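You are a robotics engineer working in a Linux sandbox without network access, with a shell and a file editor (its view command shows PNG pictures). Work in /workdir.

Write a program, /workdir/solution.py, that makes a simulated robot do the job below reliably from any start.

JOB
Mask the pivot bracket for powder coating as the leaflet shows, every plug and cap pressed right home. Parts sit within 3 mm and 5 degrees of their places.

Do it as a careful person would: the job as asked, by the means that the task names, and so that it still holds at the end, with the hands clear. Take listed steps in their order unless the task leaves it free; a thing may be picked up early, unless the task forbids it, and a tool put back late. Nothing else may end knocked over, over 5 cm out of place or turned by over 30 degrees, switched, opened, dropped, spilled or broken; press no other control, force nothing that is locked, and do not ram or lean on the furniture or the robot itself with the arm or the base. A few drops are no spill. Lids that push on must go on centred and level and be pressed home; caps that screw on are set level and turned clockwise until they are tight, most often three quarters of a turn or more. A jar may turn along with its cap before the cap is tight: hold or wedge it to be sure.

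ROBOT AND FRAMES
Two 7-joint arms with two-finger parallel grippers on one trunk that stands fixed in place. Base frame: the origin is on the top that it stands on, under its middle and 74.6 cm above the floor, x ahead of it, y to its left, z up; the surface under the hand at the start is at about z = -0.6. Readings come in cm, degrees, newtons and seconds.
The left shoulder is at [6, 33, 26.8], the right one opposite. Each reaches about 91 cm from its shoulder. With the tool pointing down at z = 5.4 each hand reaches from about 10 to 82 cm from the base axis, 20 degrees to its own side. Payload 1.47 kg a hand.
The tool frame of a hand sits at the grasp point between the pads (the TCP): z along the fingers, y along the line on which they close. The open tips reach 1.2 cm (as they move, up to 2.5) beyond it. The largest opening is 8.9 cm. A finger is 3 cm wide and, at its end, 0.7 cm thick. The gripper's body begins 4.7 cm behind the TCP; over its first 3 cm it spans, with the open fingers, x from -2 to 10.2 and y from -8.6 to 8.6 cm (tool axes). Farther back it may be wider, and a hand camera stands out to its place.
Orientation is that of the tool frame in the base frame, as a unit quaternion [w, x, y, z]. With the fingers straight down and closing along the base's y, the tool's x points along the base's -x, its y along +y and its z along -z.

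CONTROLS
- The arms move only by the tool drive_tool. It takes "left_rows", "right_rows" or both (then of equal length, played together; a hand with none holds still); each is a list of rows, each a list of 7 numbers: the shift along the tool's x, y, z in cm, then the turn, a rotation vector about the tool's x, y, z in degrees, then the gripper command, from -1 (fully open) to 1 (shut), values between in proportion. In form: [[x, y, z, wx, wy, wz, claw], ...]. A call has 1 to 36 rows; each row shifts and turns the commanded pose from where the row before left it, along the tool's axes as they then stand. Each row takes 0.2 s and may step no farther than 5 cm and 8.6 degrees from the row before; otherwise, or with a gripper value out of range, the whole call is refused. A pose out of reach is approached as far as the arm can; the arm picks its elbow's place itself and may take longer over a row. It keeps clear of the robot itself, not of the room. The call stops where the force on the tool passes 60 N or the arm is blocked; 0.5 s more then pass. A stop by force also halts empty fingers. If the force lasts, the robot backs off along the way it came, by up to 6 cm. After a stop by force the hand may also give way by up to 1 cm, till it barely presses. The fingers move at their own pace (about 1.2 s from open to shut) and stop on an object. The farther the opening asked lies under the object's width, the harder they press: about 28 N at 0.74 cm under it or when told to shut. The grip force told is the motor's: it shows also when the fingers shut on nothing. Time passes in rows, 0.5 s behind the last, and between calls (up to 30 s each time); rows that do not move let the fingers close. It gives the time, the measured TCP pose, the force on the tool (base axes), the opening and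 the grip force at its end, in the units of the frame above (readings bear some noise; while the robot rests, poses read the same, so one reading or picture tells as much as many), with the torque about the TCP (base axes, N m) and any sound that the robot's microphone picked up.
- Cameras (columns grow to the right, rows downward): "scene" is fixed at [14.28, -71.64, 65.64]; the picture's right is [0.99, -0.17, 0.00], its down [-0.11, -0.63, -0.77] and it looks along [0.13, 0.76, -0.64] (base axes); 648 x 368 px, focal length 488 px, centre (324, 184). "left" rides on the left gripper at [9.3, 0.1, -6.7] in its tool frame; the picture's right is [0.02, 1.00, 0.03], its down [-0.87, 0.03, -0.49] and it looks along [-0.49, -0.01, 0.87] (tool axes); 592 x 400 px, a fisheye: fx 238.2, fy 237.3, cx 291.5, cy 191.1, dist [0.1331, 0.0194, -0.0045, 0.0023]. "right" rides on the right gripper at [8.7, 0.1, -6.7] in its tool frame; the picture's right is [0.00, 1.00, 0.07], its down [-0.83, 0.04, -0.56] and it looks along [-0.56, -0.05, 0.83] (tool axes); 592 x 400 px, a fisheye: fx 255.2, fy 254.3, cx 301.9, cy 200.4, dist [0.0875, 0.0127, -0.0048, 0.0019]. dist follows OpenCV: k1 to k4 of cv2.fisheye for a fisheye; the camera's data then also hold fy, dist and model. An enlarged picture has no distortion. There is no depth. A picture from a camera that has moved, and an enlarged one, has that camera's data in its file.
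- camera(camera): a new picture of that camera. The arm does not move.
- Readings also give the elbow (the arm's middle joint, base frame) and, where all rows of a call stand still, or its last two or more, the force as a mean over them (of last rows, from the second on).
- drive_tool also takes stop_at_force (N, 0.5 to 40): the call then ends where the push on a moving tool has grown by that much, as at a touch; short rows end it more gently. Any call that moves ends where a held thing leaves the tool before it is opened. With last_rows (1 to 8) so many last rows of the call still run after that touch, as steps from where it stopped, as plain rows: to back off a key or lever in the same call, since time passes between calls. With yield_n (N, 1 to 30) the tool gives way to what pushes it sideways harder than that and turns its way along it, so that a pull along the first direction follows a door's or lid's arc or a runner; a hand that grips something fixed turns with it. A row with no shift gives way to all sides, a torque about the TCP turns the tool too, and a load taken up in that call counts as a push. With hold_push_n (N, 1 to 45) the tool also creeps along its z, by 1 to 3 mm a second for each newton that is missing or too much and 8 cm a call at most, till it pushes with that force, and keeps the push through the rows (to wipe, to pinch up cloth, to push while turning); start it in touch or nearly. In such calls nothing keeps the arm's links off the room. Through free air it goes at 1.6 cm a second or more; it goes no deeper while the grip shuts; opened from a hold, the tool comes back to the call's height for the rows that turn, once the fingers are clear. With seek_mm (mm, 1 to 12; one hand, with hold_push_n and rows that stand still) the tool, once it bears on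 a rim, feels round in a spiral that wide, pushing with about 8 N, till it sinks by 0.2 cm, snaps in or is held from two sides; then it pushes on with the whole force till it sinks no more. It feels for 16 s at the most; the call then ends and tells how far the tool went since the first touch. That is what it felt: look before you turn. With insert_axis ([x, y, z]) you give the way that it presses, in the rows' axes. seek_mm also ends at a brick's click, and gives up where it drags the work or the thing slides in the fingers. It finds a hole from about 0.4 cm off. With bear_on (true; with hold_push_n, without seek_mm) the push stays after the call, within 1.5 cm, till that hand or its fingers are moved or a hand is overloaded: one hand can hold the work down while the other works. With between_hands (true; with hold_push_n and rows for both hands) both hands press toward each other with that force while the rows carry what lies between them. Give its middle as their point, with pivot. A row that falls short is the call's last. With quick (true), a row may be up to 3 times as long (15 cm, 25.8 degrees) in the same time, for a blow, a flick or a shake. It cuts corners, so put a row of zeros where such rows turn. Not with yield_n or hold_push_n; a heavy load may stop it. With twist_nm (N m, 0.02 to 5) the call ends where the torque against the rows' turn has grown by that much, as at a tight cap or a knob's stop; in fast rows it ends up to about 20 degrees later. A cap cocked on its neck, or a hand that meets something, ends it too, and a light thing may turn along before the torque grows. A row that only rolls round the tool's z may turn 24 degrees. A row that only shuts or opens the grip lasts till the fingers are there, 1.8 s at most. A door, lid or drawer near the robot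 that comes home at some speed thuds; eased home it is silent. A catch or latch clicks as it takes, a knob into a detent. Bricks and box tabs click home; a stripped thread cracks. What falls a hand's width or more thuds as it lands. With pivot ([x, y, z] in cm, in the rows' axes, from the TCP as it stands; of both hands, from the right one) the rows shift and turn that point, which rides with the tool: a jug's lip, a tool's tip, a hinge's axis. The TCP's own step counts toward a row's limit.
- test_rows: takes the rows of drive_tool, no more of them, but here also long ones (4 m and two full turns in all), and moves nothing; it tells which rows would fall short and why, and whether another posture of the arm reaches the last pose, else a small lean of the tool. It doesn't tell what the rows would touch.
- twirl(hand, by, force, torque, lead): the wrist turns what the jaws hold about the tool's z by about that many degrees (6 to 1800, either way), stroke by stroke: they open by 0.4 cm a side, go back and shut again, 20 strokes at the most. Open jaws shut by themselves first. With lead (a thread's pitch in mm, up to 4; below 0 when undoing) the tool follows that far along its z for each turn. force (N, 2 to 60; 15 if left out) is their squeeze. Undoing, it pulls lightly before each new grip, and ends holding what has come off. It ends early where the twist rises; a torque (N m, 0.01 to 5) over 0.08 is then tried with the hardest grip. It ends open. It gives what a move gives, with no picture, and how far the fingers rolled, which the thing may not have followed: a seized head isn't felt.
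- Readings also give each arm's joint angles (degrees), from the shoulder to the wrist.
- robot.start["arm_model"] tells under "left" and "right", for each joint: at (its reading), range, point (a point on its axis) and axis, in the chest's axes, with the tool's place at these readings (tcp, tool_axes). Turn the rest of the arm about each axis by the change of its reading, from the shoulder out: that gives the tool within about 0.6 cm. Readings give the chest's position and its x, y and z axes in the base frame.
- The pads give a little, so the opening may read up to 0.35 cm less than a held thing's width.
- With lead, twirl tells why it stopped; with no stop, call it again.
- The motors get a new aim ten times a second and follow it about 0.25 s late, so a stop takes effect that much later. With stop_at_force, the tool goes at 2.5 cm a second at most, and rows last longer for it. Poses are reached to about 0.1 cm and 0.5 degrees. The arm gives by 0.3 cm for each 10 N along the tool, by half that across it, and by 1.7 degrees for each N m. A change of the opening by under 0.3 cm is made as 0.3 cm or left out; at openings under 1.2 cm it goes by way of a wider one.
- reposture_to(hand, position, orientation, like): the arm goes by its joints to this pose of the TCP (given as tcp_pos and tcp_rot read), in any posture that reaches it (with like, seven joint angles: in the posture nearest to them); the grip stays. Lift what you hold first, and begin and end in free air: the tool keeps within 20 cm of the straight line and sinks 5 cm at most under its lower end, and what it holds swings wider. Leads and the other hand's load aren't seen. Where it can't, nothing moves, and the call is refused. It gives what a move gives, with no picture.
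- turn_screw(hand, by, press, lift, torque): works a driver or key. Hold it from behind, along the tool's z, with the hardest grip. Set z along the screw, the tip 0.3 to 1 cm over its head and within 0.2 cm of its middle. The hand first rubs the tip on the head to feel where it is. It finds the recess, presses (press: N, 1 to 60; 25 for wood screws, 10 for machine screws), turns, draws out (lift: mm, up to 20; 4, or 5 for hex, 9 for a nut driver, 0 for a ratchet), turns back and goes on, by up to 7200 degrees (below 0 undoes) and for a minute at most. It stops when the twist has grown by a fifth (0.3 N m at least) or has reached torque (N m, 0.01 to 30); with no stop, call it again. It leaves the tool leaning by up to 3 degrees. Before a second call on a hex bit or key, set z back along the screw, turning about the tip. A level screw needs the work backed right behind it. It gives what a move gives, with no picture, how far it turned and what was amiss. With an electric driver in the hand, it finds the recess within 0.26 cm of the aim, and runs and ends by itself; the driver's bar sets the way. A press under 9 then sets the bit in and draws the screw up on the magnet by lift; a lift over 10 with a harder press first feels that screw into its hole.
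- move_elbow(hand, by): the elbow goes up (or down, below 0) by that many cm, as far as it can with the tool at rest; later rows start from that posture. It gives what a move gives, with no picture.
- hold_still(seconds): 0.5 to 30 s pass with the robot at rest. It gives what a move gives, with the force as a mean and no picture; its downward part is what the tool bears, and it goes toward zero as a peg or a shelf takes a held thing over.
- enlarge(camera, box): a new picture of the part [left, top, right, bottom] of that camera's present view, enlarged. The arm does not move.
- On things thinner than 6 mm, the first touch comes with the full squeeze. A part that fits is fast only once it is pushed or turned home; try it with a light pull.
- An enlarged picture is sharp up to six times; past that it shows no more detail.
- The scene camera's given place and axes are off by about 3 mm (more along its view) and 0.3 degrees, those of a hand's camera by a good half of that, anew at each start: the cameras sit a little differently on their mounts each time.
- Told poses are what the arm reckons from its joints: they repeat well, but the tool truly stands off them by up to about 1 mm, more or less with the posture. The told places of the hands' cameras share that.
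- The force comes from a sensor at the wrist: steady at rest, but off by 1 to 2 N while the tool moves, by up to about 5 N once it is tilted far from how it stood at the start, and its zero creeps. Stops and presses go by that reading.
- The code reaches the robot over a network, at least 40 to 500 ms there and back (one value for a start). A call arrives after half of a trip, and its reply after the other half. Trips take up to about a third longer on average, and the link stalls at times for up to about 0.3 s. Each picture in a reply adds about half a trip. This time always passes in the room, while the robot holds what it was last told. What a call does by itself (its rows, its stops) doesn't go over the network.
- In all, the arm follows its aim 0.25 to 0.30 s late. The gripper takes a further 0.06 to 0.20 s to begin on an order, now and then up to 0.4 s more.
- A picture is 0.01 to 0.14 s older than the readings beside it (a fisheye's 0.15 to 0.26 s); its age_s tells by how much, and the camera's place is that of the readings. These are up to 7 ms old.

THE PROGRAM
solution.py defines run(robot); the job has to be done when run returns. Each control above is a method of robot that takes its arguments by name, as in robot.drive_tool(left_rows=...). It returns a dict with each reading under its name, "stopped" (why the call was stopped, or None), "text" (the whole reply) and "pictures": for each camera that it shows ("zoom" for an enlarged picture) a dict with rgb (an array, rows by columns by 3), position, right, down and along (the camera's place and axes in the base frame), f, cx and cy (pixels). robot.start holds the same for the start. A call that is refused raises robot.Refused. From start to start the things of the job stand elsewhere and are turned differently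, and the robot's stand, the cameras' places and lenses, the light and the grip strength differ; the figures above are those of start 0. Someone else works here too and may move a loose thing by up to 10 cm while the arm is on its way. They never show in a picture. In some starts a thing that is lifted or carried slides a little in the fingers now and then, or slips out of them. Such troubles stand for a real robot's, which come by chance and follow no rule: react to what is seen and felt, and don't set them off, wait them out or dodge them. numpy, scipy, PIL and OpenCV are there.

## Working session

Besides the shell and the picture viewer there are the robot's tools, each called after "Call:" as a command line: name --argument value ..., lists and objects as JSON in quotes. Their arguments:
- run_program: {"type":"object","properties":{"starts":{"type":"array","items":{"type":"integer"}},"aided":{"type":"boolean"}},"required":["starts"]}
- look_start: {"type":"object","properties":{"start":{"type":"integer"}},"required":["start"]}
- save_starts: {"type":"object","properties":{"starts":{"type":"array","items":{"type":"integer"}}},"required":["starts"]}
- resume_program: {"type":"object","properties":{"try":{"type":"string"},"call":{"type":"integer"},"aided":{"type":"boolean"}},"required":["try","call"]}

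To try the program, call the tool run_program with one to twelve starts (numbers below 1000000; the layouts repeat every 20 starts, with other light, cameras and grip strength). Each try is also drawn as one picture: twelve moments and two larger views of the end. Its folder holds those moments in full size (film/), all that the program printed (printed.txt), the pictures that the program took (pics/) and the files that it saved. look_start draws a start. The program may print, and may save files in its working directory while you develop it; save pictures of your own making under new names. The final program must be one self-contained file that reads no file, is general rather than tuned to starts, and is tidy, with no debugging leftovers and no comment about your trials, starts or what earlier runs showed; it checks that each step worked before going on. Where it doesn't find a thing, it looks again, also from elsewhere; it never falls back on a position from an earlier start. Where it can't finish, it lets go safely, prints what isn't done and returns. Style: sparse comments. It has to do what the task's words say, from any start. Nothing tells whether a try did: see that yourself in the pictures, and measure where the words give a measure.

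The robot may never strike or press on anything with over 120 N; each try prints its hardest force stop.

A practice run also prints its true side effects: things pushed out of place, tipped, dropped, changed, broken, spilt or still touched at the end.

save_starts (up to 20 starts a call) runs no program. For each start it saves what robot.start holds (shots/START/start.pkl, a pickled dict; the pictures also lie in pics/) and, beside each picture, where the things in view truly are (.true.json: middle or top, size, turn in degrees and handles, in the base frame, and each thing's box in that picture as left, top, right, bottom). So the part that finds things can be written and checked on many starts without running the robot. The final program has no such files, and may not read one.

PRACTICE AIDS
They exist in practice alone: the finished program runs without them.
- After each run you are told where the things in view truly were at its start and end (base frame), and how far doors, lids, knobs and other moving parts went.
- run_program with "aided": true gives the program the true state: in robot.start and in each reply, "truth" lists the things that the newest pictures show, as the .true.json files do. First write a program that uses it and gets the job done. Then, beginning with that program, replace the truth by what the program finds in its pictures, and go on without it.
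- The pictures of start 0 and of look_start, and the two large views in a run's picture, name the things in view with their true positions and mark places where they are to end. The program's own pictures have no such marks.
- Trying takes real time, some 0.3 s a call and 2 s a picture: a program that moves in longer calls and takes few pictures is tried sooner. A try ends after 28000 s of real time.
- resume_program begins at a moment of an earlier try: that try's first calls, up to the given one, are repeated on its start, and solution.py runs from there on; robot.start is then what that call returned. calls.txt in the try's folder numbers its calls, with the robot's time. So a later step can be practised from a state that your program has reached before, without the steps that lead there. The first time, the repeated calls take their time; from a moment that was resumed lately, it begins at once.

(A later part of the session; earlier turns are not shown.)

```bash
cd /workdir && cat src/f_job.py
```

```text
TOUCH_FORCE = 5
ENTRY_FORCE = 17
CAP_FORCE = 28
HOME_FORCE = 50
NUDGES = [(0, 0), (0, 0), (0.17, 0), (-0.17, 0), (0, 0.15), (0, -0.15), (0.34, 0), (-0.34, 0)]


class Job:
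    def __init__(self, robot):
        self.robot = robot
        self.arms = [Arm(robot, 'left'), Arm(robot, 'right')]
        self.bench = self.held = None
        self.frames, self.palettes = {}, {}
        self.troubles, self.laid = [], []

    @staticmethod
    def rest_pose(arm):
        return arm.viewpoint(np.array([32, 35 * arm.sign, 0]), -100 * arm.sign, 20, 42)

    def rest(self):
        arm, pose = self.arm, self.rest_pose(self.arm)
        route = arm.route(*pose, 30)
        arm.follow(route if arm.can(route) else route[:1])
        arm.unwind(*pose)
        arm.move(arm.route(*pose, 30))

    def use(self, arm):
        if arm is not self.arm:
            self.rest()
        self.arm = arm
        if self.bench:
            self.bench.bracket = self.frames.get(arm, self.bench.bracket)

    def go(self, tcp, yaw, tilt):
        route = Planner(self.arm, self.bench).route(tcp, yaw, tilt)
        if not self.arm.can(route):
            self.rest()
            route = Planner(self.arm, self.bench).route(tcp, yaw, tilt)
            if not self.arm.can(route):
                raise Miss('a pose is out of reach')
        self.arm.move(route)

    def overview(self, y, yaw):
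        """A whole picture and two enlarged ones from high over a strip of the bench."""
        arm = self.arm
        arm.set_opening(WIDE_OPEN)
        arm.move(arm.route(*arm.viewpoint(np.array([32, y * arm.sign, 0]), -yaw * arm.sign, 20, 42), 30))
        return arm, arm.snapshot(), [arm.zoom(np.array([x, (y + 1) * arm.sign, 0]), 19) for x in (17, 45)]

    def calibrate_hand(self, frame):
        """Finds the bracket in this arm's own reckoning, by sight and by a touch on its wall."""
        arm, views, middle = self.arm, [], frame.world([0, 0, 3])
        arm.set_opening(0)
        for yaw, tilt in ((20, 30), (90, 10), (160, -25), (160, 5)):
            arm.move(arm.route(*arm.viewpoint(middle, frame.yaw - arm.sign * yaw, tilt, 27), 20))
            views.append(arm.zoom(middle, 14))
        frame, _, agree = calibrate(views, frame)
        if agree < 0.5:
            raise Miss('the bracket is not seen clearly')
        top = frame.world([5.2, 0, 6 + TIP])
        arm.move(arm.route(top + 1.2 * Z, frame.yaw - arm.sign * 160, 0, 16))
        if not arm.feel(top - Z):
            raise Miss('the bracket is not where it was seen')
        self.frames[arm], arm.mount, _ = calibrate(views, frame, arm.tcp[2] - 6 - TIP)

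    def find_bracket(self, round_):
        shots = []
        for arm in self.arms:
            self.arm = arm
            self.rest()
        for arm in self.arms:
            self.use(arm)
            shots += [self.overview(35, 100), self.overview(10, 110 + 15 * round_)]
            frame, score = search_bracket([whole for _, whole, _ in shots])
            if score < 0.6 or round_:
                shots.append(self.overview(-4, 140))
                frame, score = search_bracket([whole for _, whole, _ in shots])
            self.calibrate_hand(frame)
        self.bench = Bench(self.frames[self.arm], [np.array([0.0, 0, -1])] + [a.shoulder * [1, 1, 0] - Z for a in self.arms])
        for arm in self.arms:
            self.palettes[arm] = Palette([tile for owner, _, tiles in shots if owner is arm for tile in tiles], self.bench)
        self.take_stock(shots)

    def take_stock(self, shots):
        bench = self.bench
        for arm, whole, tiles in shots:
            for view in [whole] + tiles:
                view.correct(arm.mount)
        wholes, palettes = [s[1] for s in shots], [self.palettes[s[0]] for s in shots]
        bench.find_furniture(wholes)
        known, bench.boards = bench.boards, {}
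        bench.find_board(PLUG_BOARD, wholes, palettes, [(8, 60), (-56, 56), (0, 81)])
        bench.find_board(PEG_BOARD, wholes, palettes, [(8, 60), (-56, 56), (0, 171)])
        bench.boards = {**known, **bench.boards}
        seen = [part for arm, _, tiles in shots for tile in tiles for part in find_parts(tile, self.palettes[arm], bench)]
        bench.parts = []
        self.note(seen, 1.3)

    def survey(self, round_):
        """Looks over the whole bench, from other sides each round."""
        shots = []
        for arm in sorted(self.arms, key=lambda a: a is not self.arm):
            self.use(arm)
            shots += [self.overview(y, yaw) for y, yaw in (((40, 100), (10, 110)), ((42, -40), (20, 60), (-4, 140)))[round_ % 2]]
        self.take_stock(shots)

    def note(self, parts, apart):
        """Adds parts to the loose ones, unless they are known already."""
        bench = self.bench
        for part in sorted(parts, key=lambda p: -p.score):
            known = bench.parts + [seat.part(bench.bracket) for seat in bench.seats if seat.filled]
            if all(np.linalg.norm((part.centre - other.centre)[:2]) > apart for other in known):
                bench.parts.append(part)

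    def look_closely(self, spot):
        """Places the parts and boards round a spot from two viewpoints."""
        arm, bench, palette = self.arm, self.bench, self.palettes[self.arm]
        arm.set_opening(3)
        hand, views = Hand(0, 3), []
        for _ in range(2):
            planner, poses = Planner(arm, bench), []
            for aside in range(-150, 151, 30):
                for tilt in (25, 10, -5, -20, 50):
                    yaw = arm.bearing(spot) + aside
                    sight = tool_axes(yaw, tilt - 25)[:, 2]
                    if not views or between(sight, spot - views[0].eye) > 22:
                        cost = abs(yaw - arm.yaw) / 90 + abs(aside * arm.sign + 60) / 200 + abs(tilt - 15) / 25 - 0.5 * (tilt == 25)
                        poses.append((cost, arm.viewpoint(spot, yaw, tilt, 25)))
            pose = next((p for _, p in sorted(poses, key=lambda p: p[0])
                         if hand.risk(bench, p[0][None], tool_axes(*p[1:]))[0] == 0 and planner.reaches(*p)), None)
            if pose is None:
                raise Miss('there is no viewpoint')
            self.go(*pose)
            views.append(arm.zoom(spot, 12))
        for half, frame in list(bench.boards.items()):
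            (x, y, _), yaw = frame.origin, frame.yaw
            if (np.abs(frame.local(spot)[:2]) - half).max() < 3:
                if not bench.find_board(half, views, [palette] * 2, [(x - 1.5, x + 1.5), (y - 1.5, y + 1.5), (yaw - 9, yaw + 9)]):
                    bench.find_board(half, views + [arm.snapshot()], [palette] * 3, [(x - 12, x + 12), (y - 12, y + 12), (0, 171)])
        found = []
        for view, other in (views, views[::-1]):
            for part in find_parts(view, palette, bench):
                if any(np.linalg.norm(view.project(part.centre) - view.project(p.centre)) < 0.6 * view.pixels_per_cm(p.centre) for p in found):
                    continue
                if other.shows(part.centre):
                    part = settle_pose(part.options, [view, other], [palette.strength(v, part.kind) for v in (view, other)])
                else:
                    part.score = 0.41
                if part.score > 0.4:
                    found.append(part)
        bench.parts = [p for p in bench.parts if not all(v.shows(p.centre + 2 * np.r_[np.eye(3), -np.eye(3)]).all() for v in views)
                       and np.linalg.norm(p.centre - spot) > 3
                       and all(np.linalg.norm((p.centre - q.centre)[:2]) > 1.2 for q in found)]
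        self.note(found, 1.0)

    def pick(self, part, hand, pose):
        arm, (tcp, yaw, tilt) = self.arm, pose
        arm.set_opening(hand.opening)
        self.go(tcp + 5 * Z, yaw, tilt)
        view = arm.zoom(part.centre, 3.5)
        seen = refine(part, [view], [self.palettes[arm].strength(view, part.kind)], at_rest(part, 0.005, 0.1), WIDE_SEARCH)
        if seen.score < 0.45 or np.linalg.norm(seen.centre - part.centre) > 0.5 or between(seen.axis, part.axis) > 12:
            raise Miss('the part has moved')
        swing = 0 if part.upright else wrap(heading(seen.axis) - heading(part.axis))
        tcp = seen.centre + turn(Z * swing) @ (tcp - part.centre)
        arm.move([(tcp + 3.8 * Z, arm.yaw + swing, tilt)])
        if arm.feel(tcp + 2 * Z) or (arm.feel(tcp) and arm.tcp[2] > tcp[2] + 0.25):
            raise Miss('the fingers met something')
        held = seen.in_tool(arm.tcp, arm.axes)
        askew = by_ends(held) and abs(held.axis[1]) < 0.93
        arm.grip(hand.width - (hand.width if askew else 0.45 if by_ends(held) or part.kind is YELLOW else 0.9 if part.kind.is_plug else 0.6))
        if not arm.holding or not (askew or -0.55 < arm.opening - hand.width < 0.3):
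            arm.grip(hand.opening)
            raise Miss('the grip missed')
        self.held = held.posed(held.centre * [1, 0, 1], held.axis * ([1, 1, 1] if by_ends(held) else [1, 0, 1]))
        self.bench.parts.remove(part)
        arm.shift(2.5 * Z, 0.5)
        if not by_ends(held):
            lifted = self.see_held(arm.zoom(seen.centre + 2.5 * Z, 5), self.held.axis)
            if lifted.score > 0.45 and np.linalg.norm(lifted.nose - self.held.nose) > 0.7:
                self.held = lifted
                raise Miss('the part has slid in the fingers')

    def see_held(self, view, taken_axis, lean=None):
        """The held part in the tool's frame as a picture shows it, even if it has slid down."""
        arm, kind = self.arm, self.held.kind
        image = self.palettes[arm].purity(view, kind)
        if not kind.is_plug:
            view = view.squashed(np.clip(arm.opening / 2 / kind.radius, 0.5, 1))

        def fit(drop, lean):
            guess = self.held.carried(arm.tcp - drop * Z, arm.axes)
            sight = unit(guess.centre - view.eye)

            def priors(centre, axis):
                slide = centre - guess.centre
                return np.r_[slide / 0.3, slide @ sight / 0.02, (axis @ arm.axes - taken_axis) / np.radians([lean, 0.3, lean])]

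            return refine(guess, [view], [image], priors, WIDE_SEARCH).in_tool(arm.tcp, arm.axes)

        part = fit(0, lean or (1.5 if kind.is_plug else 0.3))
        if not lean and (part.score < 0.5 or np.linalg.norm((part.centre - self.held.centre)[::2]) > 0.2):
            def merit(p):
                return p.score - 0.5 * np.linalg.norm((arm.axes @ (p.centre - self.held.centre))[:2]) + 0.1 * (p is part)

            return max([part] + [fit(drop, 6) for drop in np.arange(0, 2.5, 0.25)], key=merit)
        return part

    def inspect(self, taken_axis):
        """Sees the held part and the bracket in one picture; gives the bracket's frame."""
        arm, frame = self.arm, self.bench.bracket
        guess = self.held.carried(arm.tcp, arm.axes)
        view = arm.zoom(guess.nose, 6)
        part = self.see_held(view, taken_axis)
        if not arm.holding or part.score < 0.3:
            raise Miss('the part has slipped')
        self.held = part
        hiding = [guess] + self.bench.parts + [seat.part(frame) for seat in self.bench.seats if seat.filled]
        shift, _ = fit_edges([view], bracket_edges, lambda x: Frame(frame.origin + x, frame.yaw),
                             lambda x: np.append(x / 0.06, x @ guess.axis / 0.04), np.zeros(3), (0.3, 0.15, 0.1, 0.06), hiding)
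        return Frame(frame.origin + shift, frame.yaw)

    def approach(self):
        """Brings the held part in front of a free seat and gives that seat."""
        for _ in range(2):
            planner = Planner(self.arm, self.bench)
            placed = planner.placing(self.held, planner.seat_goals(self.held.kind))
            if placed:
                _, seat, (tcp, yaw, tilt) = placed
                self.go(tcp - (HOVER + seat.entry) * seat.part(self.bench.bracket).axis, yaw, tilt)
                return seat
            self.rest()
        raise Miss('no seat can be reached with this grip')

    def start_plug(self, seat, mouth, way):
        """Pushes a plug in till it holds, from where its nose is at the mouth; tells whether it does."""
        arm = self.arm
        bias, snaps, goal, home = arm.force, arm.snaps, mouth + 0.8 * way, mouth + seat.stroke * way
        if arm.push(goal, way, TOUCH_FORCE, bias) > 0.72 or arm.push(goal, way, ENTRY_FORCE, bias) > 0.45:
            return False
        hand = Hand(2 * BLUE.radius, 2 * BLUE.radius + 0.7)
        if seat.kind is BLUE and arm.snaps == snaps and np.isfinite(hand.risk(self.bench, home[None], arm.axes, seat)[0]):
            arm.push(home + 0.25 * way, way, HOME_FORCE - 4, bias)
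        return True

    def start_cap(self, seat, mouth, way):
        """Likewise for a cap. One that lands on its rim gives in the light grip, which only a picture shows."""
        arm, before = self.arm, self.held
        bias, sight = arm.force, unit(before.centre - arm.lens.eye)
        short = arm.push(mouth + 0.6 * way, way, 2 * TOUCH_FORCE, bias)
        after = self.see_held(arm.zoom(before.carried(arm.tcp, arm.axes).nose, 6), before.axis, 6)
        moved = max(np.linalg.norm((after.at(s) - before.at(s))[::2]) for s in (0, 2 * seat.kind.half))
        if moved > 0.3 or after.score < 0.4 * before.score:
            self.held = after
            raise Miss('the part has slid in the fingers')
        if short + moved > 0.35:
            if sight @ before.axis > 0.4:
                # The touch tells what one picture can't: how far from the camera the cap is held.
                before.centre += sight * np.clip((short - 0.6) / (sight @ before.axis), -0.2, 0.2)
            return False
        arm.grip(0)
        hand = Hand(2 * seat.kind.radius, 2 * seat.kind.radius + 0.7)
        depths = np.linspace(seat.entry, seat.stroke, 5)
        free = np.isfinite(hand.risk(self.bench, mouth + depths[:, None] * way, arm.axes, seat))
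        arm.push(mouth + depths[free].max(initial=seat.entry) * way, way, CAP_FORCE, bias)
        return True

    def insert(self):
        """Starts the held part on a free seat and lets go of it; gives the seat and its frame."""
        arm, taken, kind = self.arm, self.held, self.held.kind
        seat, planned = self.approach(), taken
        for _ in range(len(NUDGES)):
            frame = self.inspect(taken.axis)
            way = seat.part(frame).axis
            if np.linalg.norm(self.held.centre - taken.centre) > 0.9 or between(self.held.axis, taken.axis) > 15:
                raise Miss('the part has slid in the fingers')
            if between(arm.axes @ self.held.axis, way) > 4 or np.linalg.norm(self.held.nose - planned.nose) > 0.5:
                seat, planned = self.approach(), self.held
                continue
            hover, snaps = (arm.aim, arm.yaw, arm.tilt), arm.snaps
            nudge = np.dot(NUDGES[seat.tries % len(NUDGES)], [unit(np.cross(arm.axes[:, 1], way)), arm.axes[:, 1]])
            seat.tries += 1
            mouth = seat.part(frame, 0).nose - arm.axes @ self.held.nose + nudge
            holds = (self.start_plug if kind.is_plug else self.start_cap)(seat, mouth, way)
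            arm.relax()
            if holds:
                arm.grip(2 * kind.radius + 0.7)
                self.held, seat.filled, seat.snapped = None, True, arm.snaps > snaps
                arm.shift(-0.3 * way, 0.5)
                return seat, frame
            arm.move([hover], 0.5)
        raise Miss('the part does not go on')

    def seated(self, seat, frame):
        """Whether a part is seen on a seat from where the hand is."""
        view = self.arm.zoom(seat.part(frame).centre, 4)
        image, mouth = self.palettes[self.arm].purity(view, seat.kind), seat.part(frame, 0).nose
        for depth in np.arange(seat.stroke, 0, -0.5):
            guess = seat.part(frame, depth)
            guess = Part(seat.kind, guess.centre, guess.axis, sunk=seat.kind.is_plug)

            def priors(centre, axis):
                return np.r_[np.cross(centre - mouth, axis) / 0.03, (axis - guess.axis) / np.radians(3), centre - guess.centre]

            part = refine(guess, [view], [image], priors)
            if part.score > 0.45 and between(part.axis, guess.axis) < 25:
                return True
        return False

    def lost(self, seat):
        """Notes that a seat's part has to be looked for round it."""
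        seat.empty()
        self.bench.parts.append(seat.part(self.bench.bracket))
        return Miss('the part is not on its seat')

    def press(self, seat, frame):
        """Presses a started part home with the shut fingers and feels how far it stands out."""
        arm, bench = self.arm, self.bench
        home = seat.part(frame)
        way, hand = home.axis, Hand(0, 0)
        seat.presses += 1
        if home.upright:
            goal = home.at(0) + TIP * Z
            yaws = sorted(arm.bearing(goal) + np.arange(-150, 151, 15), key=lambda yaw: abs(wrap(yaw - frame.yaw + arm.sign * 130)))
            yaw = min(yaws, key=lambda yaw: hand.risk(bench, goal[None], tool_axes(yaw, 0), seat)[0])
        else:
            goal, yaw = home.at(0) + 1.2 * Z - (PAD - 0.1) * way, frame.yaw + 180
        start = goal - (seat.stroke + 0.3) * way
        over = start + (2 if home.upright else 4) * Z
        self.go(over, yaw, 0)
        if arm.opening < 1.9:
            arm.grip(3)
        if not seat.snapped and not self.seated(seat, frame):
            arm.set_opening(3)
            self.go(*arm.viewpoint(home.centre, frame.yaw - arm.sign * 150, 0, 25))
            if not self.seated(seat, frame):
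                raise self.lost(seat)
            self.go(over, yaw, 0)
        arm.grip(0)
        arm.move([(start, arm.yaw, 0)], 1)
        bias, snaps = arm.force, arm.snaps
        if not arm.feel(goal + 0.45 * way):
            raise self.lost(seat)
        if not seat.snapped or (goal - arm.tcp) @ way > 0.3:
            arm.push(goal + 0.5 * way, way, HOME_FORCE, bias)
        arm.push(goal + 0.5 * way, way, 12, bias)
        proud = (goal - arm.tcp) @ way
        arm.relax()
        arm.move([(start, arm.yaw, 0)], 1)
        if proud < -0.4:
            raise self.lost(seat)
        seat.snapped |= arm.snaps > snaps
        seat.pressed = proud < 0.3 if seat.snapped else proud < 0.1 and seat.presses > 1
        if not seat.pressed:
            raise Miss('the part stands %.1f mm proud' % (10 * proud))

    def lay_down(self, away_from=None):
        arm = self.arm
        for _ in range(2):
            planner = Planner(arm, self.bench)
            placed = planner.placing(self.held, planner.free_goals(self.held.carried(arm.tcp, arm.axes), away_from))
            if placed:
                tcp, yaw, tilt = placed[2]
                self.go(tcp + 3 * Z, yaw, tilt)
                return self.let_go(tcp - 0.4 * Z)
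            self.rest()
        raise Miss('there is no room to lay the part down')

    def let_go(self, lowest):
        """Lowers the held part till it touches and opens the fingers."""
        arm = self.arm
        arm.feel(lowest)
        arm.relax()
        arm.grip(arm.opening + 1.4)
        self.bench.parts.append(self.held.carried(arm.tcp, arm.axes))
        self.laid.append(self.bench.parts[-1].centre)
        self.held = None
        arm.shift(4 * Z, 1)

    def trouble_at(self, spot, arm=None):
        return sum(np.linalg.norm(spot - where) < 2.5 and arm in (None, who) for where, who in self.troubles)

    def fit_one(self, rough):
        """Takes the part seen at about this place to its seat, or else to a better place."""
        bench, kind, spot = self.bench, rough.kind, rough.centre
        reach = {arm: np.linalg.norm((spot - arm.shoulder)[:2]) for arm in self.arms}
        self.use(min(self.arms, key=lambda a: (reach[a] > 74, abs(reach[a] - 30) - 7 * (a is self.arm) + 22 * self.trouble_at(spot, a))))
        if self.trouble_at(spot, self.arm) or abs(self.arm.joints[2]) > 60 or self.arm.joints[5] < 0:
            self.rest()
        self.troubles.append((spot, self.arm))
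        self.look_closely(spot)
        near = [p for p in bench.parts if p.kind is kind and np.linalg.norm(p.centre - spot) < 6]
        if not near:
            raise Miss('the part is no longer there')
        part = min(near, key=lambda p: np.linalg.norm(p.centre - spot))
        planner = Planner(self.arm, bench)
        direct = planner.plan(part, planner.seat_goals(kind), 12)
        moved_before = any(np.linalg.norm(part.centre - place) < 4 for place in self.laid)
        if not direct or (direct[0] > 7 and not moved_before):
            in_the_way = sorted(bench.parts, key=lambda p: np.linalg.norm(p.centre - part.centre))
            for other in in_the_way[:1 if direct else 3]:
                if np.linalg.norm(other.centre - part.centre) < 6:
                    detour = planner.plan(other, planner.free_goals(other, part.centre), direct[0] - 1 if direct else 18)
                    if detour:
                        self.pick(other, *detour[1:])
                        return self.lay_down(part.centre)
        if not direct:
            raise Miss('the part cannot be taken from here')
        self.pick(part, *direct[1:])
        self.press(*self.insert())

    def recover(self):
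        """Takes the load off the hand, lifts it and lays down what it still holds."""
        arm = self.arm
        for tries_left in (2, 1, 0):
            arm.relax()
            arm.follow([(arm.aim + 4 * Z, arm.yaw, arm.tilt)], 1)
            if self.held and not arm.holding:
                self.bench.parts.append(self.held.posed(np.append(arm.tcp[:2], self.bench.table + 1), X))
                self.held = None
            if not self.held:
                return
            with contextlib.suppress(Miss):
                if tries_left:
                    self.lay_down()
                else:
                    self.let_go(np.append(arm.tcp[:2], self.bench.table))

    def attempt(self, step, *arguments):
        """Does a step and tells whether it worked."""
        try:
            step(*arguments)
            return True
        except (Miss, self.robot.Refused):
            self.recover()
            return False

    def fit_all(self, kind):
        bench, surveys = self.bench, 0
        seats = [seat for seat in bench.seats if seat.kind is kind]
        for _ in range(14 + 4 * len(seats)):
            started = [seat for seat in seats if seat.filled and not seat.pressed and seat.presses < 4]
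            loose = [part for part in bench.parts if part.kind is kind and self.trouble_at(part.centre) < 5]
            if started:
                self.attempt(self.press, started[0], bench.bracket)
            elif all(seat.filled for seat in seats) or (not loose and surveys > 3):
                return
            elif loose:
                over_plate = block(bench.bracket, (-7, -13, 0), (7, 13, 9))
                part = min(loose, key=lambda p: self.trouble_at(p.centre) - 2 * (over_plate(p.centre) < 0) - 0.5 * p.upright - p.centre[0] / 200)
                if self.attempt(self.fit_one, part):
                    self.troubles.pop()
            else:
                self.attempt(self.survey, surveys)
                surveys += 1


def run(robot):
    job = Job(robot)
    if not any(job.attempt(job.find_bracket, round_) for round_ in range(3)):
        print('Not done: the bracket was not found.')
        return
    for kind in KINDS:
        job.fit_all(kind)
    job.attempt(job.rest)
    for seat in job.bench.seats:
        if not seat.pressed:
            print('Not done: a %s has no %s pressed home.' % (seat.name, seat.kind.name))
```

```bash
cd /workdir && sed -n 160,200p runs/020_start8/out.txt | cut -c1-260
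```

```text
 815      slid [-0.09  0.02 -0.63] tilt err -0 F [ 1.7  2.5 21.6] 1.33 27.7
 815   push 28 1.46/5 1.37/12 1.28/13 0.73/7 0.63/15 0.60/20 0.33/21 0.01/21 lat [ 0.06 -0.05 -0.  ] 3N
 820  seated True true-est [ 0.09 -0.02  0.67] tilt 0
 832    ! ['heard: snap']  F [ 2.7  2.4 26.2]
 832   push 50 1.18/9 1.16/14 1.11/20 1.06/26 1.00/31 0.47/26 lat [-0.  -0.1 -0. ] 4N
 835  PRESSED <stud [-4.8 -5. ]> true-est [ 0.09 -0.02 -0.03] tilt 1
 835 FIT <thin cap [ 35.56 -28.44   2.38] tilt 90 h 162 s0.72>
 842  looked right [0, 0, 0, 1, 2] 1s
 842  plan seat <thin cap [ 35.65 -28.46   2.38] tilt 90 h 162 s0.74> true-est [ 0.05 -0.04 -0.08] tilt 90 -> (8.03 <H 1.3 2.2> ([ 36.22 -28.65   4.79] 341.97 -35)) 1s
 842  plan free <thin cap [ 35.65 -28.46   2.38] tilt 90 h 162 s0.74> true-est [ 0.05 -0.04 -0.08] tilt 90 -> (5.58 <H 2.8 3.7> ([ 36.02 -27.32   4.17] 431.97 0)) 1s
 862 MISS in pick : the grip missed | [ 36.11 -27.28   4.17] 72.0581676753289 0 [-20.3  -8.6  33.4 161.8  10.8  25.9 -69.1] 3.69 0.1 ['pick']
 865 FIT <thin cap [ 35.65 -28.46   2.38] tilt 90 h 162 s0.74>
 873  looked right [0, 0, 0, 1, 2] 1s
 873  plan seat <thin cap [ 35.76 -28.52   2.38] tilt 90 h 163 s0.76> true-est [-0.06 -0.08 -0.08] tilt 90 -> (8.44 <H 1.3 2.2> ([ 36.33 -28.7    4.79] 342.51 -35)) 1s
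 873  plan free <thin cap [ 35.76 -28.52   2.38] tilt 90 h 163 s0.76> true-est [-0.06 -0.08 -0.08] tilt 90 -> (5.69 <H 2.8 3.7> ([ 36.12 -27.38   4.17] 432.51 0)) 1s
 890  picked [-1.18  0.    1.79] lean 84 w 2.47 6.5 true-est [ 0.02 -0.1  -0.13] tilt 90
 904  laid <thin cap [ 42.02 -50.09   0.59] tilt 90 h -25 s0.00>
 904 FIT <thin cap [ 42.02 -50.09   0.59] tilt 90 h -25 s0.00>
 908  looked right [0, 0, 0, 1, 2] 0s
 908  plan seat <thin cap [ 41.97 -50.14   0.58] tilt 90 h -25 s0.71> true-est [ 0.03  0.04 -0.08] tilt 90 -> (4.40 <H 1.3 2.2> ([ 40.7  -49.55   2.63] -24.85 55)) 0s
 928  picked [-0.85  0.    2.24] lean 35 w 1.17 11.5 true-est [ 0.01 -0.03 -0.09] tilt 90
 943    ! [] stopped in row 34 (right hand): the force on the tool passed its limit at 106 N (the readi F [1.2 0.4 5.7]
 943 MISS in go : stopped in row 34 (right hand): the force on the tool passed its limit at 106 N (the readings are from after the stop); the commanded pose is now the measured one | [28.95  4.72  9.04] 382.1817234308849 -33.807984823645974 [  43.9   64.    15
 964  laid <thin cap [16.04  6.    0.53] tilt 90 h 116 s0.00>
 967 FIT <thin cap [16.04  6.    0.53] tilt 90 h 116 s0.00>
 987  looked left [0, 0, 0, 1, 2] 1s
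 987  plan seat <thin cap [15.94  6.02  0.53] tilt 90 h 115 s0.68> true-est [ 0.06 -0.02 -0.03] tilt 90 -> (4.02 <H 1.3 2.2> ([16.6   4.56  2.47] 114.56 60)) 1s
1009  picked [-0.81 -0.    2.33] lean 30 w 1.17 11.1 true-est [-0.02 -0.07  0.  ] tilt 90
1015  inspect < yaw -120 tilt -30 dheld [-0.05  0.    0.13] dlean 22.9 s0.77 dframe [-0.03  0.03  0.02] w 1.17 10.7 true-est [0.01 0.01 0.09] tilt 0
1015 MISS in insert : the part has slid in the fingers | [29.71  1.56  8.6 ] -120.0 -30.31120201155345 [ 35.1  13.9  31.3 127.9 -34.5  64.8 -31.1] 1.17 10.7 ['insert']
1016      slid [-0.07  0.02  0.02] tilt err -23 F [-0.4  0.1  0.2] 1.17 11.5
1025      slid [ 0.09 -0.05  0.04] tilt err -21 F [-0.5  0.4  0.3] 1.12 11.0
1029  laid <thin cap [20.   -3.96  0.88] tilt 90 h -69 s0.00>
1032 FIT <thin cap [20.   -3.96  0.88] tilt 90 h -69 s0.00>
1047  looked right [0, 0, 0, 1, 2] 1s
1047  plan seat <thin cap [20.43 -3.46  0.58] tilt 90 h -70 s0.67> true-est [ 0.07 -0.04 -0.08] tilt 90 -> (5.09 <H 1.3 2.2> ([20.16 -2.71  2.84] 109.96 -30)) 1s
1062  picked [0.46 0.   2.35] lean -60 w 1.17 10.4 true-est [ 0.07 -0.09 -0.11] tilt 90
1070  inspect < yaw 30 tilt 60 dheld [-0.01 -0.   -0.  ] dlean 0.0 s0.53 dframe [-0.06  0.05  0.  ] w 1.17 9.7 true-est [ 0.12  0.09 -0.02] tilt 0
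1076   push 10 0.68/6 0.65/11 lat [0.02 0.03 0.04] 2N
1076   check dnose [0.05 0.02 0.06] dback [0.03 0.02 0.01] s0.71 w 1.33 15.6
1079  inspect < yaw 30 tilt 60 dheld [0.03 0.   0.03] dlean 0.1 s0.65 dframe [0.01 0.06 0.05] w 1.33 15.8 true-est [0.03 0.09 0.03] tilt 2
```

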